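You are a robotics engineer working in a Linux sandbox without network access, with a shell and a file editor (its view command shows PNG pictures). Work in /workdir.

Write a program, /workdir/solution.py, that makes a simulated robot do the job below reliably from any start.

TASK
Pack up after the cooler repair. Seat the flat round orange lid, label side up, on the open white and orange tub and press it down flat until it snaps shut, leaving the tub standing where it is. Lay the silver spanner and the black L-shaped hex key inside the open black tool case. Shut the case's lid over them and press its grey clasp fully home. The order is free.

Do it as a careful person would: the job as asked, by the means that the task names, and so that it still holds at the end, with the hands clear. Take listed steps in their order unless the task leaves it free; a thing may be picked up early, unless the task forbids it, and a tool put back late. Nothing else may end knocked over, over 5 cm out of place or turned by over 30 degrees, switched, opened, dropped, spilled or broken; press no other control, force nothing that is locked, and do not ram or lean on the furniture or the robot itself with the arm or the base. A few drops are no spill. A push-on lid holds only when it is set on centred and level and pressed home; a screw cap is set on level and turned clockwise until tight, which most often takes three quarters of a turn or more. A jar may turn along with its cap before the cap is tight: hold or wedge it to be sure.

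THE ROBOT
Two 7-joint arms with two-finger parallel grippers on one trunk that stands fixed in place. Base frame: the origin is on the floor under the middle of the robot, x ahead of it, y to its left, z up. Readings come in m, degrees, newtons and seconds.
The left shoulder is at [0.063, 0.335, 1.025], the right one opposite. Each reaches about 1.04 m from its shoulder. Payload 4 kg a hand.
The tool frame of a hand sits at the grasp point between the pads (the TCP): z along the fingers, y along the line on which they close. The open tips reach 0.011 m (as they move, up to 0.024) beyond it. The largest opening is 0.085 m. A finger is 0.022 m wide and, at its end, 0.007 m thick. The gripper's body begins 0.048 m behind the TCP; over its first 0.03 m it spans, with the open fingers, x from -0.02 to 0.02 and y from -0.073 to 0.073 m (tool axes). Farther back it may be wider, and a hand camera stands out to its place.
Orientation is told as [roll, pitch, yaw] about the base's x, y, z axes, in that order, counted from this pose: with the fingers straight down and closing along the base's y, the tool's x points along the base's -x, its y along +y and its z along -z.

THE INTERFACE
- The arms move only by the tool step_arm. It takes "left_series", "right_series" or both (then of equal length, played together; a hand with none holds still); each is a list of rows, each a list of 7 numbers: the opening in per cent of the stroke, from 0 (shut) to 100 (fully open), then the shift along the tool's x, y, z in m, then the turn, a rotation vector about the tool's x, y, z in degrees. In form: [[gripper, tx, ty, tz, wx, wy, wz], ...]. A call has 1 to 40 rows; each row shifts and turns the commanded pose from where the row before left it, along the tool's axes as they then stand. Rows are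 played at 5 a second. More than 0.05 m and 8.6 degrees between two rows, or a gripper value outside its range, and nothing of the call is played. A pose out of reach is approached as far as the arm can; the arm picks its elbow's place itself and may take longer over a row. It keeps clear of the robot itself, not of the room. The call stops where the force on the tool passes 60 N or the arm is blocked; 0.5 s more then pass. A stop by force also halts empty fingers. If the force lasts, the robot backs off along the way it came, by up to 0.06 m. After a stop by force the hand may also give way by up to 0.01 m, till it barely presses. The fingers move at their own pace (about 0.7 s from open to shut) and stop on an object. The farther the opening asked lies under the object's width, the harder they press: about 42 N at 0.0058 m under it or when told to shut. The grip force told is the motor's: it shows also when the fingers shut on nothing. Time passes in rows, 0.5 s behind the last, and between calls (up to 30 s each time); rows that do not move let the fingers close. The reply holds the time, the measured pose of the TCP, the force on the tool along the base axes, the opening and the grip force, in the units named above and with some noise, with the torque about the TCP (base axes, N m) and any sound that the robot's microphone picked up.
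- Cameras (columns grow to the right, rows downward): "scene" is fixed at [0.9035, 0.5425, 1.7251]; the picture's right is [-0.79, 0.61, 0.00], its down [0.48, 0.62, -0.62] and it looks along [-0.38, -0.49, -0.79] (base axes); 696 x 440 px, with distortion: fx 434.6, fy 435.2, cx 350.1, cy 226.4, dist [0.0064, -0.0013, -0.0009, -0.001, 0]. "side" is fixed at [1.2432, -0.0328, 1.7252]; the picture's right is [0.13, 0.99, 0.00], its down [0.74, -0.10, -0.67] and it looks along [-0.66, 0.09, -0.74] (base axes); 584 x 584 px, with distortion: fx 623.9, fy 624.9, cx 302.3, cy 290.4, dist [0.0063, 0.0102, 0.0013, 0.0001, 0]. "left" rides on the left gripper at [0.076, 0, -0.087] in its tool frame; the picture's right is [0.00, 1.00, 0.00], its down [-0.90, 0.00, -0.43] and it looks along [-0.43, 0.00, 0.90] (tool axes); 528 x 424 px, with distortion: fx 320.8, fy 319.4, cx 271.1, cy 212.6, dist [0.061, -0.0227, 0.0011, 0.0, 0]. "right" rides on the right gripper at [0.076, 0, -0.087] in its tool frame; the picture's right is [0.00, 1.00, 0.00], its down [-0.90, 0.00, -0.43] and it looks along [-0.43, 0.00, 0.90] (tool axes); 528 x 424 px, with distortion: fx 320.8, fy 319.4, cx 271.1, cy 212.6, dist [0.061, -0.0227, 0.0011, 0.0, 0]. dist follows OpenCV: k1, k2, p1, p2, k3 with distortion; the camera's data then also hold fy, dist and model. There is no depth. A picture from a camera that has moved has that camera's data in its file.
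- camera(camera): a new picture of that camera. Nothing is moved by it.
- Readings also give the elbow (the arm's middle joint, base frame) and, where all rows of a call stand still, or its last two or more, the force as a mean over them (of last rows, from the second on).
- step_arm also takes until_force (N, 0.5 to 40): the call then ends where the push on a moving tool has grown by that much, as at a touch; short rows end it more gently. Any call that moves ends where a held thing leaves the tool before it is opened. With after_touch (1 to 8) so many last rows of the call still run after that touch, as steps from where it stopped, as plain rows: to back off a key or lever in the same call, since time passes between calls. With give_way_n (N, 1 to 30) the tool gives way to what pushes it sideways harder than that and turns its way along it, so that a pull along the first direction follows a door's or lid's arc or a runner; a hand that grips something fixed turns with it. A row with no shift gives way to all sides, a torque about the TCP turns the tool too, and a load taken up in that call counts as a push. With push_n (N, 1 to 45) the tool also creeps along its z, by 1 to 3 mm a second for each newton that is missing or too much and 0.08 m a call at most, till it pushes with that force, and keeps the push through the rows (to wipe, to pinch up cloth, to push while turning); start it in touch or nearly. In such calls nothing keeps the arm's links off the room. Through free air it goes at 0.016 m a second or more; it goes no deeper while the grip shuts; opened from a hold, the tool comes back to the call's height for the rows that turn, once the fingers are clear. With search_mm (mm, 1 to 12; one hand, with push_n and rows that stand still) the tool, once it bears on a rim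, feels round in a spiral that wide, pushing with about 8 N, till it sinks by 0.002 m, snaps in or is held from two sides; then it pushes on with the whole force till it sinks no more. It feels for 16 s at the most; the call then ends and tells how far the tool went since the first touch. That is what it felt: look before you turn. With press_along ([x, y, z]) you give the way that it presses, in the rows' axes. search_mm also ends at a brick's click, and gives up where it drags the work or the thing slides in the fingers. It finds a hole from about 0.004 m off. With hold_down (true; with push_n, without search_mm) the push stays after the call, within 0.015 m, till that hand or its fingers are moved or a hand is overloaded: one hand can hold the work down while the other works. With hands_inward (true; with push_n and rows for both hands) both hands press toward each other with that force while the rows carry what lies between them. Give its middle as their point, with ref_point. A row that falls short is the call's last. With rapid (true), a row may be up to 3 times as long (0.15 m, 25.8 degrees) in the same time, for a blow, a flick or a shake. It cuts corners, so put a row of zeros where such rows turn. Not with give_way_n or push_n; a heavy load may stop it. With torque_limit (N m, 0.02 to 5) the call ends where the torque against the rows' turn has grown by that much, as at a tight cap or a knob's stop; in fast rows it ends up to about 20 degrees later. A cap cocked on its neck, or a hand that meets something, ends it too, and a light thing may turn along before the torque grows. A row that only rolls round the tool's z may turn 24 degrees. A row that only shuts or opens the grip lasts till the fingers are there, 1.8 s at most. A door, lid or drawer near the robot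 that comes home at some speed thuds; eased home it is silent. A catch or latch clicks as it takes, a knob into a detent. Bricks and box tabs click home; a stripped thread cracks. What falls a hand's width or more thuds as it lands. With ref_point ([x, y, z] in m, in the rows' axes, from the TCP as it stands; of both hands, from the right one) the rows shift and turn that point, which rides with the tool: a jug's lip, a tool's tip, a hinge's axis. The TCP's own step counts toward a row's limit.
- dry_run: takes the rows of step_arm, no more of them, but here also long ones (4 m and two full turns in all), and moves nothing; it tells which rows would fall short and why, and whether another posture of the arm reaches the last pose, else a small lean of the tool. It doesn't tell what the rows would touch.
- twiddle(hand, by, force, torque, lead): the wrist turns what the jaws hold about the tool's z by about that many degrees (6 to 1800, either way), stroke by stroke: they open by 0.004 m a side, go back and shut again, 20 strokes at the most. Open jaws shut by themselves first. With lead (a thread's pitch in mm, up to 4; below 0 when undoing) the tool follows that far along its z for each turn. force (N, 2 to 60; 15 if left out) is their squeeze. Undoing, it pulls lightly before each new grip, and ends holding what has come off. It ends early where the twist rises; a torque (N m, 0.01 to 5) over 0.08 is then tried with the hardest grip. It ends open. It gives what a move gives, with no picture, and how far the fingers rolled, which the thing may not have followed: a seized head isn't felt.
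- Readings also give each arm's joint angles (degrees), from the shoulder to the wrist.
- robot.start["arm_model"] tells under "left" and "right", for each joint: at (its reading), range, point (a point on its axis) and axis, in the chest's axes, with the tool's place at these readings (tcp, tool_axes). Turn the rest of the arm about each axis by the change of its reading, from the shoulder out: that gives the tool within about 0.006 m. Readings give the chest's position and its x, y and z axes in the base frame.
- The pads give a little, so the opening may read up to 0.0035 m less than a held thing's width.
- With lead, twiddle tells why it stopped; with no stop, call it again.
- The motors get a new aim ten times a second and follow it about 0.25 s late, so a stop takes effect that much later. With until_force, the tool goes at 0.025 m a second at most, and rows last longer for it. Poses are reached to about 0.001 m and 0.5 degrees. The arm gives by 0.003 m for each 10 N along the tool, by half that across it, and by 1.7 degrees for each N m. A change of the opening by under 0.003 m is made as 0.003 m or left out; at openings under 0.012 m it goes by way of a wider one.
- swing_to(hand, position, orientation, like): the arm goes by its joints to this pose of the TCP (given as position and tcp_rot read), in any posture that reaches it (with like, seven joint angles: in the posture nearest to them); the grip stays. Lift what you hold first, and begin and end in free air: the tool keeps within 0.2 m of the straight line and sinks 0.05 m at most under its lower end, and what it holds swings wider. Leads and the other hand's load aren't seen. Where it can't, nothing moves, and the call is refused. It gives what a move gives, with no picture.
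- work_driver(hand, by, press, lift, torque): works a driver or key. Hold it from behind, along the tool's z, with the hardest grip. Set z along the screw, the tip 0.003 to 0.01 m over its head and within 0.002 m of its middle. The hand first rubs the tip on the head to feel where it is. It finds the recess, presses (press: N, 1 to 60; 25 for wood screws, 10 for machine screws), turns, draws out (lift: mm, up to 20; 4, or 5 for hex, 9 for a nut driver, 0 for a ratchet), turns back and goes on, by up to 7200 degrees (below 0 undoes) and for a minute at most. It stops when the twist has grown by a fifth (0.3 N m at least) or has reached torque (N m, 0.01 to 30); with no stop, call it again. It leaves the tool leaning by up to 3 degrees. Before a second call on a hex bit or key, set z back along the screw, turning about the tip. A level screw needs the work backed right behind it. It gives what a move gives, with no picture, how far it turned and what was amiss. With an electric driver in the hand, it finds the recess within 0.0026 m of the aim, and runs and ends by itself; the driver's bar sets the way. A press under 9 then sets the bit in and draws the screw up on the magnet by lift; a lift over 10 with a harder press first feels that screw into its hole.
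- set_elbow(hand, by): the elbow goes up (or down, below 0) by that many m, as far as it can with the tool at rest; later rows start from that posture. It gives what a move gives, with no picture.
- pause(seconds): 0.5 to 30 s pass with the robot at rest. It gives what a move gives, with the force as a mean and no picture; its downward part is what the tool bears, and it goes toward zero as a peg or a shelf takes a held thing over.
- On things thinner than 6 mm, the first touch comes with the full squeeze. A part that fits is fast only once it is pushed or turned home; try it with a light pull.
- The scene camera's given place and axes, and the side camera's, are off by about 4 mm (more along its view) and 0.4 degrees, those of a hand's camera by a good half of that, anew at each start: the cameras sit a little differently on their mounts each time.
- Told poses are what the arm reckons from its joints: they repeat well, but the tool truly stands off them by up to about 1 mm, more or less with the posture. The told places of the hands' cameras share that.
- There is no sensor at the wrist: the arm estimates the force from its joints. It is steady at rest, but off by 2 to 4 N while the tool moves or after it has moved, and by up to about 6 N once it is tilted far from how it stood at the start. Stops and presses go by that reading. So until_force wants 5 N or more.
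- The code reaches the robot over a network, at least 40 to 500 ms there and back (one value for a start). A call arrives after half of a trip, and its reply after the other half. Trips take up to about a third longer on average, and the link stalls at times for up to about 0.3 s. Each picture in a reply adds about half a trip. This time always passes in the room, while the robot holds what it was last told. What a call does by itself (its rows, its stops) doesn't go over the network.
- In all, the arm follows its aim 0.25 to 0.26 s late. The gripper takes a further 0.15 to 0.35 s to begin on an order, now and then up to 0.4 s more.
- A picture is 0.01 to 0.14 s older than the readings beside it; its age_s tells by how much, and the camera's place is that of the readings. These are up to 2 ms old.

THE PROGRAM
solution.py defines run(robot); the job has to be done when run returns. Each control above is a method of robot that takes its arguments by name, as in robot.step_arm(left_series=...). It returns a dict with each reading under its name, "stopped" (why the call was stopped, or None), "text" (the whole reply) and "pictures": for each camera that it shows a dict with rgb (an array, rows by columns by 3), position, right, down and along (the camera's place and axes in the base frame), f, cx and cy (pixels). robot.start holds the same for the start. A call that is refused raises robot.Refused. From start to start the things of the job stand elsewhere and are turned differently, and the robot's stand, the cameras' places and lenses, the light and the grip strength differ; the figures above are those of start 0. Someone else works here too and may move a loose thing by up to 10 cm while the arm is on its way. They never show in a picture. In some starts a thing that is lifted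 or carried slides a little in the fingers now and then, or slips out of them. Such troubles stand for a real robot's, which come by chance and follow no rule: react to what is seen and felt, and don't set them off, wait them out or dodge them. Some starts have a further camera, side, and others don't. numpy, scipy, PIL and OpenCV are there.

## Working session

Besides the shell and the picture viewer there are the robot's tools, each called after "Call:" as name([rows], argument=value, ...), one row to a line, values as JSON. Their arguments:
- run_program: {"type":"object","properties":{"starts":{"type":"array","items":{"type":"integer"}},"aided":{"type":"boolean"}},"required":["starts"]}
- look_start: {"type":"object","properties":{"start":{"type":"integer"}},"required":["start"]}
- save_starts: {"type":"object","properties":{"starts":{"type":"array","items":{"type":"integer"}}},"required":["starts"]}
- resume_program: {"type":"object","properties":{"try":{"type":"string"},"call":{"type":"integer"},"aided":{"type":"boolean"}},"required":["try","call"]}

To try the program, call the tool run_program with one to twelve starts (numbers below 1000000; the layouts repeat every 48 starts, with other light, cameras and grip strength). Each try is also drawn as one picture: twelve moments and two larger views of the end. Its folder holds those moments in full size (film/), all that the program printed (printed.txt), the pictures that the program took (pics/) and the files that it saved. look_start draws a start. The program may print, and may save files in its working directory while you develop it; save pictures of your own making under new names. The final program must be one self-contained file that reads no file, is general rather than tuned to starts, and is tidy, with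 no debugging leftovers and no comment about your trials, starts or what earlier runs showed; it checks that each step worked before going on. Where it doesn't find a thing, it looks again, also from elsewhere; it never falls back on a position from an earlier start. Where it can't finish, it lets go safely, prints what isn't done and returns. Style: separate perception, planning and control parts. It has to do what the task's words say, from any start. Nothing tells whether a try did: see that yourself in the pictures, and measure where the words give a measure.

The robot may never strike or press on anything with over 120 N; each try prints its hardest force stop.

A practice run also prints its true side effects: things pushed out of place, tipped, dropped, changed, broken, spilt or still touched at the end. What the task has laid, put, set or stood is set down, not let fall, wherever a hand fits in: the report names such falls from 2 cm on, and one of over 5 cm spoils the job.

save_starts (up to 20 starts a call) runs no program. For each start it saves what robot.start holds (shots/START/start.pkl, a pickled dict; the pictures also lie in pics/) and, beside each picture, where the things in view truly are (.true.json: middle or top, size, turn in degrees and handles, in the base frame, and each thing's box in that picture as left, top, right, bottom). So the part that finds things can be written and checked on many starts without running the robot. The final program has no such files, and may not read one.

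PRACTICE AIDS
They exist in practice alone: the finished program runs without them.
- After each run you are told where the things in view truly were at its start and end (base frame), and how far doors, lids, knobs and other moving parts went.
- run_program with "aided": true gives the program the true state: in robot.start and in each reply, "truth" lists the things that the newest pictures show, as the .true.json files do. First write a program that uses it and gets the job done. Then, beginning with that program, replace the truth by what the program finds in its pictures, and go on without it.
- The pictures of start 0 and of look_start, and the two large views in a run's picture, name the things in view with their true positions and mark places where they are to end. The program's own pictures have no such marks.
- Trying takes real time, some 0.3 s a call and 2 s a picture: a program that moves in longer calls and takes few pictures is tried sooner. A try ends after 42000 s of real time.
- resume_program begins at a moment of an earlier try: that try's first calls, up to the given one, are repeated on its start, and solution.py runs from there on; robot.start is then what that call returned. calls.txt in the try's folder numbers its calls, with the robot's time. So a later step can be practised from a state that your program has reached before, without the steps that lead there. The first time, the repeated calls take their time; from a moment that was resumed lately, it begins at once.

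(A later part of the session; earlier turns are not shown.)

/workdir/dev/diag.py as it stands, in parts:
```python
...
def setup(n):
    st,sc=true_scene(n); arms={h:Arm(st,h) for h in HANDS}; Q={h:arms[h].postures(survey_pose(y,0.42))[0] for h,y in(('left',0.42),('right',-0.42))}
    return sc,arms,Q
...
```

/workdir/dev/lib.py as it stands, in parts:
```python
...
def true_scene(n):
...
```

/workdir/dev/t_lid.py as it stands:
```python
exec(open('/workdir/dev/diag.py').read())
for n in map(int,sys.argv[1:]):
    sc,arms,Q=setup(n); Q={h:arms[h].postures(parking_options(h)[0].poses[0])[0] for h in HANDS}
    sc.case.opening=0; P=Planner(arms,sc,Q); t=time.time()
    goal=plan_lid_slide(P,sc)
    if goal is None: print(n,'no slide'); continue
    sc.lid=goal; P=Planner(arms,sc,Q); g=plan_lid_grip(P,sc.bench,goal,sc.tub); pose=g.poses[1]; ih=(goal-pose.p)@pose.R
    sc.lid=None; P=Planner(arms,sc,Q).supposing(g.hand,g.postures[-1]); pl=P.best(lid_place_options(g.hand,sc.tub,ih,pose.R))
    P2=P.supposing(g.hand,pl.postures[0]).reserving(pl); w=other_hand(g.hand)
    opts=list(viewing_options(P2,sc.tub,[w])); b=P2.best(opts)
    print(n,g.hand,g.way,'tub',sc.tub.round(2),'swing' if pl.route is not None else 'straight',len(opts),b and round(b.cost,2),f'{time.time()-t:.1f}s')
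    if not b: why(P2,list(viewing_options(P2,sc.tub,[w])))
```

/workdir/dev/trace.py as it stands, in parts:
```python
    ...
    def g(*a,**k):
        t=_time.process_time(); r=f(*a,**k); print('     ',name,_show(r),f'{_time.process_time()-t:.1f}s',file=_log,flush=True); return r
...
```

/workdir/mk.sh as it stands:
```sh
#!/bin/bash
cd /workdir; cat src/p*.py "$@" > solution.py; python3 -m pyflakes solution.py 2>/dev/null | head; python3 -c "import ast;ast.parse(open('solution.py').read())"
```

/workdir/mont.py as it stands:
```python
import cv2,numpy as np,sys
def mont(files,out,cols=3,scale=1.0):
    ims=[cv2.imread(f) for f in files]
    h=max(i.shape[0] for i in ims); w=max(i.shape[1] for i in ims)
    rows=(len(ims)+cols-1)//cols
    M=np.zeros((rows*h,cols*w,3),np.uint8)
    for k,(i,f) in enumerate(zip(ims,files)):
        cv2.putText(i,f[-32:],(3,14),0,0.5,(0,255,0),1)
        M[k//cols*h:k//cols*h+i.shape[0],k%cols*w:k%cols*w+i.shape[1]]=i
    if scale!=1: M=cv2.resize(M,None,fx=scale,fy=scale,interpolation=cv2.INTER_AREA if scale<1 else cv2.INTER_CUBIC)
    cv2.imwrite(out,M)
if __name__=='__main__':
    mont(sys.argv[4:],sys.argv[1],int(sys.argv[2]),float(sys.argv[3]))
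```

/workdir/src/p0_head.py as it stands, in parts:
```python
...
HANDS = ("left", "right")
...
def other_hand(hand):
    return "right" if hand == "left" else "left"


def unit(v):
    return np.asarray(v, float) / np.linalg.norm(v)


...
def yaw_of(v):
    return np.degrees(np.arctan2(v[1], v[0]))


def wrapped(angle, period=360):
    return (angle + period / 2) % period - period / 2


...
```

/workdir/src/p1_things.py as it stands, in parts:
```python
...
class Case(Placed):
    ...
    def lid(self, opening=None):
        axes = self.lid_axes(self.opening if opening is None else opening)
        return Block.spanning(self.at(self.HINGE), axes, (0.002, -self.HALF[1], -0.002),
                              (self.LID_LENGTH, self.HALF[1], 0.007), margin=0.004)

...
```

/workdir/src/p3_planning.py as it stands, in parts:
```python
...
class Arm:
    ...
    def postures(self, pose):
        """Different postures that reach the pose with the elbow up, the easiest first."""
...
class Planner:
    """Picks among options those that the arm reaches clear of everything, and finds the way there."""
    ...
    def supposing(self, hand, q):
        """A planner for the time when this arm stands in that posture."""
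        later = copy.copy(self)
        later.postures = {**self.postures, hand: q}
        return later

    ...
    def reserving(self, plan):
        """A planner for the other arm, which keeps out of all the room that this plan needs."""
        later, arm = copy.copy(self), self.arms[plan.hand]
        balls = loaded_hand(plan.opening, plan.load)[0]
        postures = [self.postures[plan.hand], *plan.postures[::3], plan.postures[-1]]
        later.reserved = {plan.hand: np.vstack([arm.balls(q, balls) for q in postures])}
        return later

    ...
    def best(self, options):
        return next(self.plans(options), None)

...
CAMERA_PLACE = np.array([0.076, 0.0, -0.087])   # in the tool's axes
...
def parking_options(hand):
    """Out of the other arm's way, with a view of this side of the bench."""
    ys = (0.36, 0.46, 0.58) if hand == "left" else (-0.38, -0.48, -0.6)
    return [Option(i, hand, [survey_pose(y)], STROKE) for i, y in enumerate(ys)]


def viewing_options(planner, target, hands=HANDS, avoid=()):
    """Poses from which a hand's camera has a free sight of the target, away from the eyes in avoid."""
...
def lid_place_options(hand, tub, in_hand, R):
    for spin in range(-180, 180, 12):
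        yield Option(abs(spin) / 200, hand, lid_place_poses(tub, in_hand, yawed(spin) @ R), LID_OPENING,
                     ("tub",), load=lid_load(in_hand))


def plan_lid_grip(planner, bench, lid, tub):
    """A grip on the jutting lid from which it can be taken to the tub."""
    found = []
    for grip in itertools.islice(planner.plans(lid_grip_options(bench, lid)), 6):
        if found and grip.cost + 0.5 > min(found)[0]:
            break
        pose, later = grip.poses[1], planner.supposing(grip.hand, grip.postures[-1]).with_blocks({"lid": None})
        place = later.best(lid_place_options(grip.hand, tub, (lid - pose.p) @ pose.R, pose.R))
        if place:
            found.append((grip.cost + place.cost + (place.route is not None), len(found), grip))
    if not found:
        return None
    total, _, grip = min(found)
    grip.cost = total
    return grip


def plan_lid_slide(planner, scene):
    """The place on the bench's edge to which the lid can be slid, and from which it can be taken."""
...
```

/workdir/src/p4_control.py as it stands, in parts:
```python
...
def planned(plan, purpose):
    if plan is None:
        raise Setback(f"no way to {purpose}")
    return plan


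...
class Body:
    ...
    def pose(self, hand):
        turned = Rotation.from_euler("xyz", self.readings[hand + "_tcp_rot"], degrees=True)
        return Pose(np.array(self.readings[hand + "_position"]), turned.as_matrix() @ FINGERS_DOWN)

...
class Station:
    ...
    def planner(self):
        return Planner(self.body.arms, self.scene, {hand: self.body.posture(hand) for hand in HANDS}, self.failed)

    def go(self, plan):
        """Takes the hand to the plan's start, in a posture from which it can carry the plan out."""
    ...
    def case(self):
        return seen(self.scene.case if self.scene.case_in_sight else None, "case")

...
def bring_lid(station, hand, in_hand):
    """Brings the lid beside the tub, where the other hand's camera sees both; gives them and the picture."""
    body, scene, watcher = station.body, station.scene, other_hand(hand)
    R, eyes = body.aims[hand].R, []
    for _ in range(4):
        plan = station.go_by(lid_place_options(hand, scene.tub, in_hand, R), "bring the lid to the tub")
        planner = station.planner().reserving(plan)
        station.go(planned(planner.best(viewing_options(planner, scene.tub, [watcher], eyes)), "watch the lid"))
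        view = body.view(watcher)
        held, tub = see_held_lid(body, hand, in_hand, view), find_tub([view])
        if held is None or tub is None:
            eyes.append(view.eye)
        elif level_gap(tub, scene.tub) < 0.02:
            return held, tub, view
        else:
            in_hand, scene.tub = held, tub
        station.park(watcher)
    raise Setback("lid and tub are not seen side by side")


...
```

```bash
cd /workdir && cat dev/lib.py && python3 dev/t_lid.py 1 8 15 26 && cat > /tmp/t.py <<'EOF'
exec(open('/workdir/dev/diag.py').read())
for n in range(36):
    st,sc=true_scene(n); print(n,'tub',sc.tub[:2].round(2),'lid',sc.lid[:2].round(2),'edge',sc.bench.origin[:2].round(2),'case',sc.case.origin[:2].round(2), 'cooler',sc.cooler.origin[:2].round(2))
EOF
python3 /tmp/t.py
```

```text
import glob,json,pickle,time,sys,os,warnings
def source(parts='p0 p1 p2 p3'):
    return ''.join(open(glob.glob(f'/workdir/src/{p}_*.py')[0]).read() for p in parts.split())
exec(source())
def picture(f):
    d=json.load(open(f.replace('.png','.json'))); d['rgb']=cv2.imread(f)[...,::-1].copy(); return d
def hand_view(f,opening=0.085):
    d=picture(f); A=np.column_stack([d['right'],d['down'],d['along']]); C=np.array([[0,1,0],[-0.903,0,-0.43],[-0.43,0,0.903]]).T
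    R=A@C.T; p=np.array(d['position'])-R@[0.076,0,-0.087]
    v=View(d,carried(hand_balls(opening),[Pose(p,R)])[0]); v.rgb=d['rgb']; return v
def draw(v,blocks=(),pts=(),s=1):
    im=cv2.resize(v.rgb[...,::-1].copy(),None,fx=s,fy=s); m=np.isnan(v.warm); m=cv2.resize(m.astype(np.uint8),None,fx=s,fy=s)>0; im[m]=im[m]//2+(60,0,0)
    for b in blocks:
        uv=(v.pixels(b.corners())+0.5)*s-0.5; cv2.polylines(im,[cv2.convexHull(np.round(np.clip(uv,-3000,3000)*8).astype(np.int32))],True,(0,255,0),1,cv2.LINE_AA,3)
    for P in pts:
        for u in (v.pixels(np.atleast_2d(P))+0.5)*s-0.5: cv2.circle(im,tuple(np.round(np.clip(u,-3000,3000)*8).astype(int).tolist()),8,(255,255,0),-1,cv2.LINE_AA,3)
    return im
def true_case(T):
    L=T['tool case lid']; f=np.cross([0,0,1],L['axis']); yaw=yaw_of(f)
    if 'tool case clasp' in T: yaw=yaw_of(np.array(T['tool case clasp']['pivot'])-L['pivot'])
    c=np.array(L['pivot'])+0.101*heading(yaw); return Case(c[0],c[1],yaw,L['now'])
def wrap(a,m=360): return (a+m/2)%m-m/2
sys.path.insert(0,'/workdir/dev')
from lay import layout
def true_scene(n):
    T=layout(n); st=pickle.load(open(f'/workdir/shots/{n}/start.pkl','rb')); sc=Scene()
    V=[View(st['pictures'][c],np.zeros((0,4))) for c in st['pictures'] if c not in HANDS]
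    if 'lid' in T: lid=np.array(T['lid']['centre'])
    else: lid=max((on_bench(x,y,LID_HEIGHT) for x in np.arange(0.37,0.58,0.05) for y in(0.22,0.27,0.32)),key=lambda c:max(climb(lambda p:label_agreement(v,c+[*p,0]),(0,0),(0.004,0.004),1)[1] for v in V))
    lid[2]=BENCH+LID_HEIGHT; sc.lid=lid; sc.bench=Bench(lid[0]-0.09,lid[1]+0.33,0); sc.cooler=Cooler(*(sc.bench.origin[:2]+[0.606,-0.935]),16)
    sc.case=true_case(T); sc.tub=on_bench(*T['hand cleaner tub']['centre'][:2],TUB_HEIGHT); sc.clutter=[upright_cylinder(on_bench(lid[0]+0.41,lid[1]+0.09),0.07,0.05)]
    for k in(SPANNER,HEX_KEY):
        t=T[k.name]; c=np.array(t['centre'])+(yawed(t['yaw'])@[0.007,-0.0155,0] if k is HEX_KEY else 0); sc.tools[k]=Tool(k,c[0],c[1],t['yaw'])
    return st,sc
1 left (35, 1) tub [0.67 0.44 0.97] straight 36 None 1.8s
   {'far': 36} least stretch 0.886
8 left (35, 1) tub [0.56 0.48 0.97] straight 36 None 2.7s
   {'far': 36} least stretch 0.864
15 left (35, 1) tub [0.61 0.46 0.97] straight 40 None 2.8s
   {'far': 40} least stretch 0.812
26 left (35, -1) tub [0.88 0.08 0.97] straight 40 None 2.2s
   {'far': 40} least stretch 0.763
0 tub [0.89 0.26] lid [0.57 0.32] edge [0.48 0.65] case [0.65 0.1 ] cooler [ 1.09 -0.29]
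1 tub [0.67 0.44] lid [0.57 0.27] edge [0.48 0.6 ] case [0.83 0.07] cooler [ 1.09 -0.34]
2 tub [0.62 0.46] lid [0.57 0.27] edge [0.48 0.6 ] case [ 0.58 -0.09] cooler [ 1.09 -0.34]
3 tub [0.75 0.28] lid [0.57 0.32] edge [0.48 0.65] case [0.59 0.04] cooler [ 1.09 -0.29]
4 tub [0.81 0.22] lid [0.52 0.32] edge [0.43 0.65] case [0.54 0.05] cooler [ 1.04 -0.29]
5 tub [0.7  0.32] lid [0.52 0.32] edge [0.43 0.65] case [ 0.62 -0.09] cooler [ 1.04 -0.29]
6 tub [0.58 0.43] lid [0.52 0.22] edge [0.43 0.55] case [ 0.75 -0.  ] cooler [ 1.04 -0.38]
7 tub [0.66 0.28] lid [0.52 0.27] edge [0.43 0.6 ] case [0.67 0.  ] cooler [ 1.04 -0.34]
8 tub [0.56 0.48] lid [0.52 0.27] edge [0.43 0.6 ] case [0.73 0.1 ] cooler [ 1.04 -0.34]
9 tub [0.64 0.3 ] lid [0.47 0.32] edge [0.38 0.65] case [0.53 0.03] cooler [ 0.99 -0.29]
10 tub [0.62 0.37] lid [0.52 0.22] edge [0.43 0.55] case [0.73 0.03] cooler [ 1.04 -0.38]
11 tub [0.61 0.41] lid [0.47 0.32] edge [0.38 0.65] case [0.52 0.04] cooler [ 0.99 -0.29]
12 tub [0.8  0.08] lid [0.52 0.22] edge [0.43 0.55] case [0.55 0.01] cooler [ 1.04 -0.38]
13 tub [0.62 0.48] lid [0.52 0.27] edge [0.43 0.6 ] case [0.69 0.  ] cooler [ 1.04 -0.34]
14 tub [0.71 0.2 ] lid [0.47 0.22] edge [0.38 0.55] case [ 0.62 -0.07] cooler [ 0.99 -0.38]
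15 tub [0.61 0.46] lid [0.52 0.27] edge [0.43 0.6 ] case [0.79 0.11] cooler [ 1.04 -0.34]
16 tub [0.62 0.4 ] lid [0.52 0.22] edge [0.43 0.55] case [0.78 0.05] cooler [ 1.04 -0.38]
17 tub [0.5  0.48] lid [0.52 0.32] edge [0.43 0.65] case [0.54 0.08] cooler [ 1.04 -0.29]
18 tub [0.62 0.46] lid [0.52 0.22] edge [0.43 0.55] case [ 0.66 -0.16] cooler [ 1.04 -0.38]
19 tub [0.72 0.35] lid [0.52 0.32] edge [0.43 0.65] case [0.56 0.05] cooler [ 1.04 -0.29]
20 tub [0.55 0.41] lid [0.52 0.22] edge [0.43 0.55] case [ 0.56 -0.04] cooler [ 1.04 -0.38]
21 tub [0.65 0.45] lid [0.57 0.22] edge [0.48 0.55] case [ 0.61 -0.14] cooler [ 1.09 -0.38]
22 tub [0.65 0.37] lid [0.52 0.22] edge [0.43 0.55] case [ 0.66 -0.08] cooler [ 1.04 -0.38]
23 tub [0.54 0.47] lid [0.47 0.32] edge [0.38 0.65] case [0.67 0.06] cooler [ 0.99 -0.29]
24 tub [0.67 0.42] lid [0.57 0.27] edge [0.48 0.6 ] case [ 0.63 -0.04] cooler [ 1.09 -0.34]
25 tub [0.6  0.46] lid [0.52 0.27] edge [0.43 0.6 ] case [0.77 0.08] cooler [ 1.04 -0.34]
26 tub [0.88 0.08] lid [0.57 0.22] edge [0.48 0.55] case [ 0.65 -0.11] cooler [ 1.09 -0.38]
27 tub [0.75 0.16] lid [0.47 0.22] edge [0.38 0.55] case [0.52 0.04] cooler [ 0.99 -0.38]
28 tub [0.8  0.09] lid [0.52 0.22] edge [0.43 0.55] case [ 0.54 -0.1 ] cooler [ 1.04 -0.38]
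29 tub [0.51 0.43] lid [0.37 0.32] edge [0.28 0.65] case [0.52 0.07] cooler [ 0.89 -0.29]
30 tub [0.69 0.33] lid [0.57 0.27] edge [0.48 0.6 ] case [ 0.64 -0.02] cooler [ 1.09 -0.34]
31 tub [0.66 0.4 ] lid [0.52 0.27] edge [0.43 0.6 ] case [ 0.56 -0.04] cooler [ 1.04 -0.34]
32 tub [0.72 0.35] lid [0.52 0.32] edge [0.43 0.65] case [0.77 0.1 ] cooler [ 1.04 -0.29]
33 tub [0.72 0.26] lid [0.57 0.27] edge [0.48 0.6 ] case [ 0.65 -0.05] cooler [ 1.09 -0.34]
34 tub [0.78 0.17] lid [0.52 0.22] edge [0.43 0.55] case [ 0.58 -0.1 ] cooler [ 1.04 -0.38]
35 tub [0.65 0.45] lid [0.52 0.27] edge [0.43 0.6 ] case [0.71 0.04] cooler [ 1.04 -0.34]
```

```bash
cd /workdir && python3 - <<'EOF'
import re
p='src/p4_control.py'; s=open(p).read()
old='''        planner = station.planner().reserving(plan)
        station.go(planned(planner.best(viewing_options(planner, scene.tub, [watcher], eyes)), "watch the lid"))
'''
new='''        station.go(planned(plan_watching(station.planner(), plan, scene.tub, eyes), "watch the lid"))
'''
assert old in s; open(p,'w').write(s.replace(old,new))
p='src/p3_planning.py'; s=open(p).read()
old='''def plan_lid_grip(planner, bench, lid, tub):'''
new='''def plan_watching(planner, placing, tub, avoid=()):
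    """A place for the other hand's camera that sees the tub and the lid that is brought to it."""
    watcher = other_hand(placing.hand)
    options = viewing_options(planner.supposing(placing.hand, placing.postures[0]), tub, [watcher], avoid)
    return planner.reserving(placing).best(options)


def plan_lid_grip(planner, bench, lid, tub):'''
assert old in s; open(p,'w').write(s.replace(old,new))
EOF
cat > dev/t_lid.py <<'EOF'
exec(open('/workdir/dev/diag.py').read())
for n in map(int,sys.argv[1:]):
    sc,arms,Q=setup(n); Q={h:arms[h].postures(parking_options(h)[0].poses[0])[0] for h in HANDS}
    sc.case.opening=0; P=Planner(arms,sc,Q); t=time.time()
    goal=plan_lid_slide(P,sc)
    if goal is None: print(n,'no slide'); continue
    sc.lid=goal; P=Planner(arms,sc,Q); g=plan_lid_grip(P,sc.bench,goal,sc.tub); pose=g.poses[1]; ih=(goal-pose.p)@pose.R
    sc.lid=None; P=Planner(arms,sc,Q).supposing(g.hand,g.postures[-1]); pl=P.best(lid_place_options(g.hand,sc.tub,ih,pose.R))
    P2=P.supposing(g.hand,pl.postures[0]); b=plan_watching(P2,pl,sc.tub); d=''
    if b:
        eye=b.poses[0].p+b.poses[0].R@CAMERA_PLACE; s=sc.tub-eye; d=f'far {np.linalg.norm(s):.2f} tilt {np.degrees(np.arccos(-unit(s)[2])):.0f} vs fingers {wrapped(yaw_of(s)-yaw_of(pl.poses[0].R[:,2])):.0f}'
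    print(n,g.hand,g.way,'tub',sc.tub[:2].round(2),'swing' if pl.route is not None else 'straight',b and round(b.cost,2),d,f'{time.time()-t:.1f}s',flush=True)
EOF
python3 dev/t_lid.py $(seq 0 35)
```

```text
0 left (-35, -1) tub [0.89 0.26] straight 1.07 far 0.40 tilt 32 vs fingers 70 6.4s
1 left (35, 1) tub [0.67 0.44] straight 1.33 far 0.40 tilt 32 vs fingers 5 1.8s
2 left (35, 1) tub [0.62 0.46] straight 1.42 far 0.50 tilt 32 vs fingers 8 1.8s
3 right (25, 1) tub [0.75 0.28] straight 0.76 far 0.40 tilt 18 vs fingers -17 1.9s
4 left (-45, -1) tub [0.81 0.22] straight 1.05 far 0.40 tilt 32 vs fingers 82 5.2s
5 right (25, -1) tub [0.7  0.32] straight 0.51 far 0.40 tilt 5 vs fingers -26 2.1s
6 left (35, 1) tub [0.58 0.43] straight 1.43 far 0.50 tilt 32 vs fingers 9 1.7s
7 left (35, 1) tub [0.66 0.28] straight 1.06 far 0.40 tilt 32 vs fingers 22 3.0s
8 left (35, 1) tub [0.56 0.48] straight 1.43 far 0.50 tilt 32 vs fingers -1 3.0s
9 right (25, -1) tub [0.64 0.3 ] straight 0.5 far 0.40 tilt 5 vs fingers -16 2.3s
10 left (35, 1) tub [0.62 0.37] straight 1.33 far 0.40 tilt 32 vs fingers 16 1.8s
11 right (25, -1) tub [0.61 0.41] straight 0.5 far 0.40 tilt 5 vs fingers -17 1.8s
12 right (35, 1) tub [0.8  0.08] straight 0.77 far 0.40 tilt 18 vs fingers 6 10.7s
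13 left (35, 1) tub [0.62 0.48] straight 1.42 far 0.50 tilt 32 vs fingers 9 2.8s
14 left (45, 1) tub [0.71 0.2 ] straight 0.96 far 0.40 tilt 18 vs fingers 7 1.2s
15 left (35, 1) tub [0.61 0.46] straight 1.42 far 0.50 tilt 32 vs fingers 8 2.8s
16 left (35, 1) tub [0.62 0.4 ] straight 1.37 far 0.40 tilt 32 vs fingers 5 1.8s
17 left (45, 1) tub [0.5  0.48] straight 1.55 far 0.62 tilt 32 vs fingers 5 3.8s
18 left (35, 1) tub [0.62 0.46] straight 1.42 far 0.50 tilt 32 vs fingers 8 1.7s
19 right (25, -1) tub [0.72 0.35] straight 0.75 far 0.40 tilt 5 vs fingers -12 2.1s
20 left (35, 1) tub [0.55 0.41] straight 1.43 far 0.50 tilt 32 vs fingers 10 1.8s
21 left (35, 1) tub [0.65 0.45] straight 1.42 far 0.50 tilt 32 vs fingers 6 1.8s
22 left (35, 1) tub [0.65 0.37] straight 1.07 far 0.40 tilt 32 vs fingers 15 1.7s
23 right (25, -1) tub [0.54 0.47] straight 0.5 far 0.40 tilt 5 vs fingers -21 1.6s
24 left (35, 1) tub [0.67 0.42] straight 1.33 far 0.40 tilt 32 vs fingers 4 2.0s
25 left (35, 1) tub [0.6  0.46] straight 1.43 far 0.50 tilt 32 vs fingers 9 2.8s
26 left (35, -1) tub [0.88 0.08] straight 1.04 far 0.40 tilt 32 vs fingers 27 2.2s
27 left (-55, -1) tub [0.75 0.16] straight 1.0 far 0.40 tilt 18 vs fingers 79 9.3s
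28 left (35, 1) tub [0.8  0.09] straight 0.95 far 0.40 tilt 18 vs fingers 31 3.4s
29 left (-45, -1) tub [0.51 0.43] straight 1.08 far 0.40 tilt 32 vs fingers 92 1.7s
30 left (35, 1) tub [0.69 0.33] straight 1.06 far 0.40 tilt 32 vs fingers 11 1.9s
31 left (35, 1) tub [0.66 0.4 ] straight 1.33 far 0.40 tilt 32 vs fingers 16 2.7s
32 right (25, -1) tub [0.72 0.35] straight 0.68 far 0.40 tilt 5 vs fingers -23 1.9s
33 left (35, 1) tub [0.72 0.26] straight 1.05 far 0.40 tilt 32 vs fingers 7 1.9s
34 left (35, 1) tub [0.78 0.17] straight 1.05 far 0.40 tilt 32 vs fingers 24 1.7s
35 left (35, 1) tub [0.65 0.45] straight 1.34 far 0.40 tilt 32 vs fingers 6 2.7s
```

```bash
cd /workdir && ./mk.sh dev/trace.py && cat last.sh summ.py | head -60
```

```text
#!/bin/bash
# prints last run's output and builds montage
d=$(ls -d runs/*_start* | tail -1); echo $d
cut -c1-${1:-230} $d/printed.txt
python3 mont.py tmp/m1.png ${2:-3} ${3:-1} $(ls $d/pics/*.png | grep -v 000_)
import pickle,json,glob,os,numpy as np
for i in sorted(int(x) for x in os.listdir('shots')):
    s=pickle.load(open(f'shots/{i}/start.pkl','rb'))
    th={}
    for f in glob.glob(f'shots/{i}/pics/*.true.json'):
        for t in json.load(open(f))['things']: th[t['name']]=t
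    print(i,list(s['pictures']),s['left_position'],s['right_position'],s['chest position'], s['pictures']['scene']['position'], s['pictures']['scene']['rgb'].shape)
    for n,t in sorted(th.items()):
        print('    ',n,{k:v for k,v in t.items() if k not in('name','box','moves','tilt')})
```

Call:
run_program(starts=[0,1,8,19], aided=true)

```text
start 0: the program ran to its end; ended at 384 s after 210 calls; force stops 0; side effects: none; picture: runs/024_start0/film.png
truly, at the start (base frame, m): hand cleaner tub middle [0.891, 0.255, 0.925], turned 29.0 degrees; spanner middle [0.73, -0.285, 0.883], turned 25.0 degrees; tool case top [0.646, 0.104, 0.884], turned -73.0 degrees; hex key middle [0.575, -0.242, 0.882], turned -22.0 degrees; tool case lid middle [0.615, 0.206, 1.01], turned to 92.1 degrees (shut 0.0, open 105.0); tool case clasp middle [0.68, -0.009, 0.889], turned to 75.0 degrees (shut 0.0, open 75.0); lid middle [0.57, 0.32, 0.885], turned -90.0 degrees
truly, at the end (base frame, m): hand cleaner tub middle [0.893, 0.254, 0.925], turned 29.0 degrees; spanner middle [0.656, 0.084, 0.887], turned 22.0 degrees; tool case top [0.648, 0.108, 0.884], turned -74.0 degrees; hex key middle [0.615, 0.131, 0.886], turned 24.0 degrees; tool case lid middle [0.648, 0.107, 0.91], turned to -0.0 degrees (shut 0.0, open 105.0); tool case clasp middle [0.678, 0.002, 0.905], turned to 0.0 degrees (shut 0.0, open 75.0)
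truly, parts that move: tool case lid turns from 0 (shut) to 105 (open) degrees: 92.1 at the start, -0 to 105 on the way, -0 at the end; tool case clasp turns from 0 (shut) to 75 (open) degrees: 75 at the start, -0 to 75 on the way, 0 at the end; cooler latch turns from 0 (shut) to 90 (open) degrees: -0 at the start, -0 to -0 on the way, -0 at the end; cooler lid turns from 0 (shut) to 100 (open) degrees: -0 at the start, -0 to -0 on the way, -0 at the end; plain end carrying handle turns from 0 (shut) to 168 (open) degrees: -0 at the start, -0 to -0 on the way, -0 at the end
in case: spanner [-0.    -0.002  0.   ]
setback: the right hand was stopped: stopped in row 5 (right hand): the held thing left the tool; the commanded pose is now the measured one
in case: hex key [0.003 0.003 0.   ]
setback: the case is not where it was
clasp force 25
lid off [ 0.0008 -0.0016  0.005 ]
pressed 22 ['snap']
done

start 1: the program ran to its end; ended at 544 s after 245 calls; force stops 0; side effects: none; picture: runs/024_start1/film.png
truly, at the start (base frame, m): hand cleaner tub middle [0.67, 0.438, 0.925], turned -98.0 degrees; spanner middle [0.742, -0.505, 0.883], turned 101.0 degrees; tool case top [0.834, 0.069, 0.884], turned -111.0 degrees; hex key middle [0.567, -0.313, 0.882], turned 97.0 degrees; tool case lid middle [0.872, 0.168, 1.01], turned to 92.1 degrees (shut 0.0, open 105.0); tool case clasp middle [0.792, -0.041, 0.889], turned to 75.0 degrees (shut 0.0, open 75.0)
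truly, at the end (base frame, m): hand cleaner tub middle [0.67, 0.438, 0.925], turned -98.0 degrees; spanner middle [0.783, 0.082, 0.887], turned -154.0 degrees; tool case top [0.816, 0.068, 0.884], turned -111.0 degrees; hex key middle [0.832, 0.02, 0.886], turned 142.0 degrees; tool case lid middle [0.816, 0.067, 0.91], turned to -0.0 degrees (shut 0.0, open 105.0); tool case clasp middle [0.777, -0.035, 0.905], turned to 0.0 degrees (shut 0.0, open 75.0)
truly, parts that move: tool case lid turns from 0 (shut) to 105 (open) degrees: 92.1 at the start, -0 to 92.1 on the way, -0 at the end; tool case clasp turns from 0 (shut) to 75 (open) degrees: 75 at the start, -0 to 75 on the way, 0 at the end; cooler latch turns from 0 (shut) to 90 (open) degrees: -0 at the start, -0 to -0 on the way, -0 at the end; cooler lid turns from 0 (shut) to 100 (open) degrees: -0 at the start, -0 to -0 on the way, -0 at the end; plain end carrying handle turns from 0 (shut) to 168 (open) degrees: -0 at the start, -0 to -0 on the way, -0 at the end
in case: spanner [-0.003 -0.001  0.   ]
in case: hex key [0.002 0.005 0.   ]
clasp force 25
setback: the clasp did not click
clasp force 25
lid off [-0.0007 -0.0007  0.005 ]
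pressed 33 ['snap']
done

start 8: the program ran to its end; ended at 384 s after 215 calls; force stops 0; side effects: none; picture: runs/024_start8/film.png
truly, at the start (base frame, m): hand cleaner tub middle [0.563, 0.48, 0.925], turned 58.0 degrees; spanner middle [0.462, -0.335, 0.883], turned -64.0 degrees; tool case top [0.735, 0.1, 0.884], turned 1.0 degrees; hex key middle [0.579, -0.336, 0.882], turned -60.0 degrees; tool case lid middle [0.629, 0.099, 1.01], turned to 92.1 degrees (shut 0.0, open 105.0); tool case clasp middle [0.853, 0.101, 0.889], turned to 75.0 degrees (shut 0.0, open 75.0); lid middle [0.52, 0.27, 0.885], turned -90.0 degrees
truly, at the end (base frame, m): hand cleaner tub middle [0.563, 0.48, 0.925], turned 58.0 degrees; spanner middle [0.741, 0.084, 0.887], turned -51.0 degrees; tool case top [0.738, 0.095, 0.884], turned 0.0 degrees; hex key middle [0.766, 0.154, 0.886], turned -61.0 degrees; tool case lid middle [0.739, 0.095, 0.91], turned to -0.0 degrees (shut 0.0, open 105.0); tool case clasp middle [0.848, 0.094, 0.905], turned to 0.0 degrees (shut 0.0, open 75.0); lid middle [0.563, 0.48, 0.968], turned -66.0 degrees
truly, parts that move: tool case lid turns from 0 (shut) to 105 (open) degrees: 92.1 at the start, -0 to 92.1 on the way, -0 at the end; tool case clasp turns from 0 (shut) to 75 (open) degrees: 75 at the start, -0 to 75 on the way, 0 at the end; cooler latch turns from 0 (shut) to 90 (open) degrees: -0 at the start, -0 to -0 on the way, -0 at the end; plain end carrying handle turns from 0 (shut) to 168 (open) degrees: -0 at the start, -0 to -0 on the way, -0 at the end
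in case: spanner [-0.002  0.007  0.   ]
in case: hex key [0.002 0.003 0.   ]
setback: the left hand was stopped: stopped in row 3 (left hand): the held thing left the tool; the commanded pose is now the measured one
clasp force 25
setback: the left hand was stopped: stopped in row 3 (left hand): the held thing left the tool; the commanded pose is now the measured one
lid off [-0.0011 -0.0017  0.005 ]
pressed 22 ['snap']
done

start 19: the program ran to its end; ended at 488 s after 261 calls; force stops 0; side effects: none; picture: runs/024_start19/film.png
truly, at the start (base frame, m): hand cleaner tub middle [0.723, 0.349, 0.925], turned -86.0 degrees; spanner middle [0.664, -0.383, 0.883], turned 29.0 degrees; tool case top [0.555, 0.047, 0.884], turned 141.0 degrees; hex key middle [0.783, -0.32, 0.882], turned 86.0 degrees; tool case lid middle [0.638, -0.02, 1.01], turned to 92.1 degrees (shut 0.0, open 105.0); tool case clasp middle [0.463, 0.121, 0.889], turned to 75.0 degrees (shut 0.0, open 75.0); tool case middle [0.564, 0.063, 0.893], turned 141.0 degrees
truly, at the end (base frame, m): hand cleaner tub middle [0.723, 0.349, 0.925], turned -86.0 degrees; spanner middle [0.545, 0.046, 0.887], turned 82.0 degrees; tool case top [0.564, 0.05, 0.884], turned 142.0 degrees; hex key middle [0.599, 0.075, 0.886], turned -97.0 degrees; tool case lid middle [0.564, 0.05, 0.91], turned to -0.0 degrees (shut 0.0, open 105.0); tool case clasp middle [0.478, 0.117, 0.905], turned to 0.0 degrees (shut 0.0, open 75.0)
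truly, parts that move: tool case lid turns from 0 (shut) to 105 (open) degrees: 92.1 at the start, -0 to 105 on the way, -0 at the end; tool case clasp turns from 0 (shut) to 75 (open) degrees: 75 at the start, -0 to 75 on the way, 0 at the end; cooler latch turns from 0 (shut) to 90 (open) degrees: -0 at the start, -0 to -0 on the way, -0 at the end; cooler lid turns from 0 (shut) to 100 (open) degrees: -0 at the start, -0 to -0 on the way, -0 at the end; plain end carrying handle turns from 0 (shut) to 168 (open) degrees: -0 at the start, -0 to -0 on the way, -0 at the end
setback: the right arm was stopped: stopped (right hand): the held thing left the tool; the commanded pose is now the measured one
setback: the right hand was stopped: stopped in row 5 (right hand): the held thing left the tool; the commanded pose is now the measured one
in case: spanner [ 0.002 -0.002  0.   ]
setback: the right arm was stopped: stopped (right hand): the held thing left the tool; the commanded pose is now the measured one
in case: hex key [-0.003  0.001  0.   ]
clasp force 31
lid off [ 0.0021 -0.0025  0.005 ]
pressed 33 ['snap']
done
```

```bash
cd /workdir && for n in 0 8 19; do echo "=== $n"; grep -n -B7 -A7 "held thing left" runs/024_start$n/trace.txt | cut -c1-260; done
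```

```text
=== 0
46-29 VIEW 8 right pick_tool<transfer_tool<stow_tool 
47-      find_tool [ 0.5755 -0.2597] -21.2  0.2s
48-30 69 grip<pick_tool<transfer_tool r [0.5373, -0.2447, 1.008] F [0.7, -1.4, 0.5] w 0.0245   
49-31 71 move<pick_tool<transfer_tool r [0.5693, -0.2563, 0.9243] F [-0.3, -0.3, 1.3] w 0.0245   
50-32 73 feel<pick_tool<transfer_tool r [0.5758, -0.2589, 0.9064] F [-1.1, 0.0, 2.6] w 0.0245   
51-33 74 pick_tool<transfer_tool<stow_tool r [0.5759, -0.2588, 0.9064] F [-3.1, -0.5, 10.1] w 0.0245   
52-34 80 grip<pick_tool<transfer_tool r [0.5773, -0.2591, 0.9065] F [-1.2, -1.9, 8.5] w 0.0059    | hex key [[0.576 -0.242 0.883] -22.0 0]
53:35 82 move<pick_tool<transfer_tool r [0.5761, -0.2589, 0.9357] F [-0.2, -0.6, -0.7] w 0.0 stopped in row 5 (right hand): the held thing left the tool; the comma   | hex key [[0.569 -0.225 0.882] -6.0 0]
54-36 84 ease_off<withdraw<carry_out r [0.5635, -0.2547, 0.9687] F [-1.3, -0.4, 0.3] w 0.0   
55-37 85 move<withdraw<carry_out r [0.5374, -0.2457, 1.0082] F [0.2, 0.5, 0.4] w 0.0   
56-38 88 grip<travel<go r [0.5377, -0.246, 1.0079] F [0.3, 0.6, 0.3] w 0.0851   
57-39 90 move<travel<go r [0.4398, -0.3797, 1.3501] F [0.8, -0.5, -2.0] w 0.0851   
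58-40 VIEW 9 left glance<carry_out 
59-41 VIEW 10 right glance<carry_out 
60-      find_case [0.6452 0.1055] -73.6 94.25 0.6s
=== 8
106-69 161 move<travel<go l [0.7062, 0.1055, 1.0382] F [0.4, -1.2, 0.5] w 0.0853   
107-70 VIEW 16 left check_case<confirm_case<drag_case 
108-      find_case [0.7375 0.0953] -0.0 0 0.2s
109-71 163 grip<drag_case<close_clasp l [0.7061, 0.1055, 1.0381] F [0.4, -1.2, 0.4] w 0.0605   
110-72 165 move<come_down_on<drag_case l [0.7416, 0.0936, 0.9516] F [-0.3, 0.1, 0.6] w 0.0605   
111-73 167 feel<come_down_on<drag_case l [0.7408, 0.0934, 0.9352] F [-0.5, -0.9, 0.5] w 0.0605 stopped in row 9 (left hand): the force on the tool changed by as much  
112-74 171 draw_along<drag_case<close_clasp l [0.6654, 0.0799, 0.9355] F [5.3, 0.0, 11.2] w 0.0575    | spanner [[0.665 0.075 0.887] -50.0 1] | hex key [[0.689 0.146 0.886] -60.0 0] |  case lid [[0.663 0.086 0.91] -0.0] | ase clasp [[0.78 0.086 0.889] 75.0] | 
113:75 172 move<drag_case<close_clasp l [0.663, 0.0802, 0.9634] F [-0.9, -1.4, -1.4] w 0.0605 stopped in row 3 (left hand): the held thing left the tool; the comman   | spanner [[0.66 0.075 0.887] -51.0 1] | hex key [[0.685 0.145 0.886] -61.0 0] |  case lid [[
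114-76 174 ease_off<withdraw<carry_out l [0.6522, 0.0841, 0.9969] F [0.3, -1.1, -0.3] w 0.0605   
115-77 175 move<withdraw<carry_out l [0.7055, 0.1058, 1.0389] F [-0.1, -0.7, -2.0] w 0.0605   
116-78 177 grip<travel<go l [0.7055, 0.1061, 1.039] F [-0.3, -0.8, -1.5] w 0.0853   
117-79 181 move<travel<go l [0.4402, 0.3594, 1.3493] F [0.9, -0.9, -1.9] w 0.0853   
118-80 VIEW 17 left glance<carry_out 
119-81 VIEW 18 right glance<carry_out 
120-      find_case [0.6603 0.0854] -0.4 0 0.7s
--
166-114 VIEW 23 left check_case<confirm_case<drag_case 
167-      find_case [0.6613 0.0869] -0.2 0 0.2s
168-115 257 grip<drag_case<put_case_back l [0.6269, 0.0996, 1.0379] F [1.3, -0.3, -1.2] w 0.0605   
169-116 259 move<come_down_on<drag_case l [0.6614, 0.0854, 0.9499] F [-0.2, 0.0, 0.8] w 0.0605   
170-117 260 move<come_down_on<drag_case l [0.6631, 0.0861, 0.9531] F [-0.6, -0.5, 0.1] w 0.0605   
171-118 262 feel<come_down_on<drag_case l [0.6626, 0.0854, 0.9351] F [0.2, 0.7, 1.2] w 0.0605 stopped in row 9 (left hand): the force on the tool changed by as much  
172-119 266 draw_along<drag_case<put_case_back l [0.7451, 0.0953, 0.9349] F [-6.5, -0.9, 12.1] w 0.0592    | spanner [[0.741 0.084 0.887] -51.0 1] | hex key [[0.766 0.154 0.886] -61.0 0] |  case lid [[0.739 0.095 0.91] -0.0] | ase clasp [[0.848 0.094 0.905] 0.
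173:120 267 move<drag_case<put_case_back l [0.7435, 0.0984, 0.9586] F [-0.3, -0.5, -0.9] w 0.0584 stopped in row 3 (left hand): the held thing left the tool; the comman  
174-121 268 ease_off<withdraw<carry_out l [0.732, 0.1034, 0.9917] F [0.1, -0.5, -1.3] w 0.0609   
175-122 270 move<withdraw<carry_out l [0.6283, 0.0998, 1.0405] F [0.8, -0.6, -1.1] w 0.0609   
176-123 272 grip<travel<go l [0.6283, 0.0998, 1.0402] F [0.8, -1.1, -0.9] w 0.0853   
177-124 276 move<travel<go l [0.4406, 0.3599, 1.3494] F [1.3, -2.0, -1.0] w 0.0853   
178-125 VIEW 24 left glance<carry_out 
179-126 VIEW 25 right glance<carry_out 
180-      find_case [0.7415 0.0938] -1.0 0 0.6s
=== 19
20-10 36 grip<pick_tool<transfer_tool r [0.6622, -0.3814, 1.0142] F [-2.3, -0.9, -1.2] w 0.0297   
21-11 37 move<pick_tool<transfer_tool r [0.6632, -0.3805, 0.9251] F [-0.9, -0.1, 0.6] w 0.0297   
22-12 40 feel<pick_tool<transfer_tool r [0.6633, -0.3806, 0.9039] F [-0.1, -0.8, 0.2] w 0.0297   
23-13 41 pick_tool<transfer_tool<stow_tool r [0.6633, -0.3806, 0.9038] F [-2.1, -0.8, 5.7] w 0.0297   
24-14 43 grip<pick_tool<transfer_tool r [0.6636, -0.3795, 0.9048] F [-1.4, 0.0, 5.6] w 0.0115    | spanner [[0.662 -0.379 0.883] 30.0 1]
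25-15 45 move<pick_tool<transfer_tool r [0.6628, -0.3809, 0.9341] F [0.0, -1.0, -1.0] w 0.0115    | spanner [[0.661 -0.381 0.913] 29.0 1]
26-16 46 move<pick_tool<transfer_tool r [0.6631, -0.3813, 1.015] F [-0.9, -0.2, -3.0] w 0.0115    | spanner [[0.662 -0.381 0.993] 29.0 1]
27:17 48 swing<travel<go r [0.6591, -0.3804, 1.0456] F [-1.0, -0.3, 0.3] w 0.0 stopped (right hand): the held thing left the tool; the commanded pose ['heard: thud']  | spanner [[0.664 -0.376 0.883] 33.0 1]
28-18 51 grip<travel<go r [0.6592, -0.3804, 1.0402] F [-1.1, 0.4, 1.2] w 0.0851   
29-19 54 move<travel<go r [0.4433, -0.3803, 1.3472] F [-0.1, -1.0, -1.2] w 0.0851   
30-20 55 move<travel<go r [0.4404, -0.3804, 1.3502] F [0.8, -0.6, -2.6] w 0.0851   
31-21 VIEW 4 left glance<carry_out 
32-22 VIEW 5 right glance<carry_out 
33-      find_case [0.5571 0.0446] 141.2 87.5 0.8s
34-      find_lid [0.5182 0.3201 0.8895] 0.5s
--
41-      find_tool [ 0.663  -0.3732] 32.2  0.1s
42-25 66 grip<pick_tool<transfer_tool r [0.6608, -0.3741, 1.014] F [-1.5, -0.9, -1.8] w 0.0304   
43-26 68 move<pick_tool<transfer_tool r [0.662, -0.3724, 0.9235] F [-1.0, -1.6, 0.5] w 0.0304   
44-27 70 feel<pick_tool<transfer_tool r [0.6621, -0.3725, 0.9041] F [-0.9, -2.0, 0.1] w 0.0304   
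45-28 72 pick_tool<transfer_tool<stow_tool r [0.6621, -0.3726, 0.904] F [-2.6, -2.1, 5.4] w 0.0304   
46-29 74 grip<pick_tool<transfer_tool r [0.6625, -0.3715, 0.9048] F [-2.1, -1.7, 5.7] w 0.0115    | spanner [[0.661 -0.372 0.883] 34.0 1]
47-30 75 move<pick_tool<transfer_tool r [0.6621, -0.3734, 0.9335] F [-0.7, 1.1, -4.7] w 0.0115    | spanner [[0.661 -0.373 0.912] 34.0 1]
48:31 77 move<pick_tool<transfer_tool r [0.6619, -0.3727, 1.0134] F [-1.0, 1.6, -1.2] w 0.0 stopped in row 5 (right hand): the held thing left the tool; the comma   | spanner [[0.663 -0.372 0.883] 36.0 1]
49-32 79 grip<travel<go r [0.662, -0.3727, 1.0134] F [-1.2, 1.6, -0.9] w 0.0851   
50-33 83 move<travel<go r [0.4401, -0.3803, 1.3499] F [-2.3, -0.7, -2.6] w 0.0851   
51-34 VIEW 7 left glance<carry_out 
52-35 VIEW 8 right glance<carry_out 
53-      find_case [0.5581 0.0451] 141.8 86.0 0.8s
54-      find_lid [0.5181 0.32   0.8895] 0.5s
55-      find_tub [0.7221 0.3471 0.969 ] 0.2s
--
112-73 176 grip<pick_tool<transfer_tool r [0.7005, -0.3093, 1.0139] F [-0.4, -0.8, -0.3] w 0.0239   
113-74 178 move<pick_tool<transfer_tool r [0.7025, -0.3116, 0.9238] F [-1.3, -2.2, -0.2] w 0.0239   
114-75 180 feel<pick_tool<transfer_tool r [0.7027, -0.3118, 0.9045] F [0.5, 0.3, 2.7] w 0.0239   
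115-76 181 pick_tool<transfer_tool<stow_tool r [0.7028, -0.3118, 0.9045] F [-0.8, 0.3, 7.0] w 0.0239   
116-77 183 grip<pick_tool<transfer_tool r [0.7032, -0.3117, 0.9049] F [-1.2, 0.0, 5.7] w 0.006    | hex key [[0.688 -0.317 0.882] 88.0 0]
117-78 185 move<pick_tool<transfer_tool r [0.7025, -0.312, 0.9341] F [0.7, -0.1, -2.2] w 0.006    | hex key [[0.687 -0.318 0.912] 88.0 0]
118-79 187 move<pick_tool<transfer_tool r [0.7033, -0.3118, 1.0138] F [-0.1, -0.3, -3.1] w 0.006    | hex key [[0.688 -0.318 0.991] 88.0 1]
119:80 189 swing<travel<go r [0.6481, -0.2736, 1.184] F [-2.4, -0.4, 2.4] w 0.0 stopped (right hand): the held thing left the tool; the commanded pose ['heard: thud']  | hex key [[0.593 -0.312 0.882] 157.0 0]
120-81 192 grip<travel<go r [0.6508, -0.2749, 1.1755] F [-0.6, -1.5, 0.0] w 0.0849   
121-82 195 move<travel<go r [0.4444, -0.3804, 1.3447] F [0.8, -0.5, -1.0] w 0.0849   
122-83 196 move<travel<go r [0.4404, -0.3796, 1.3507] F [-1.3, -3.1, -1.1] w 0.0849   
123-84 VIEW 18 left glance<carry_out 
124-85 VIEW 19 right glance<carry_out 
125-      find_case [0.5566 0.0446] 142.7 104.0 0.8s
126-      find_lid [0.5181 0.3201 0.8895] 0.5s
```

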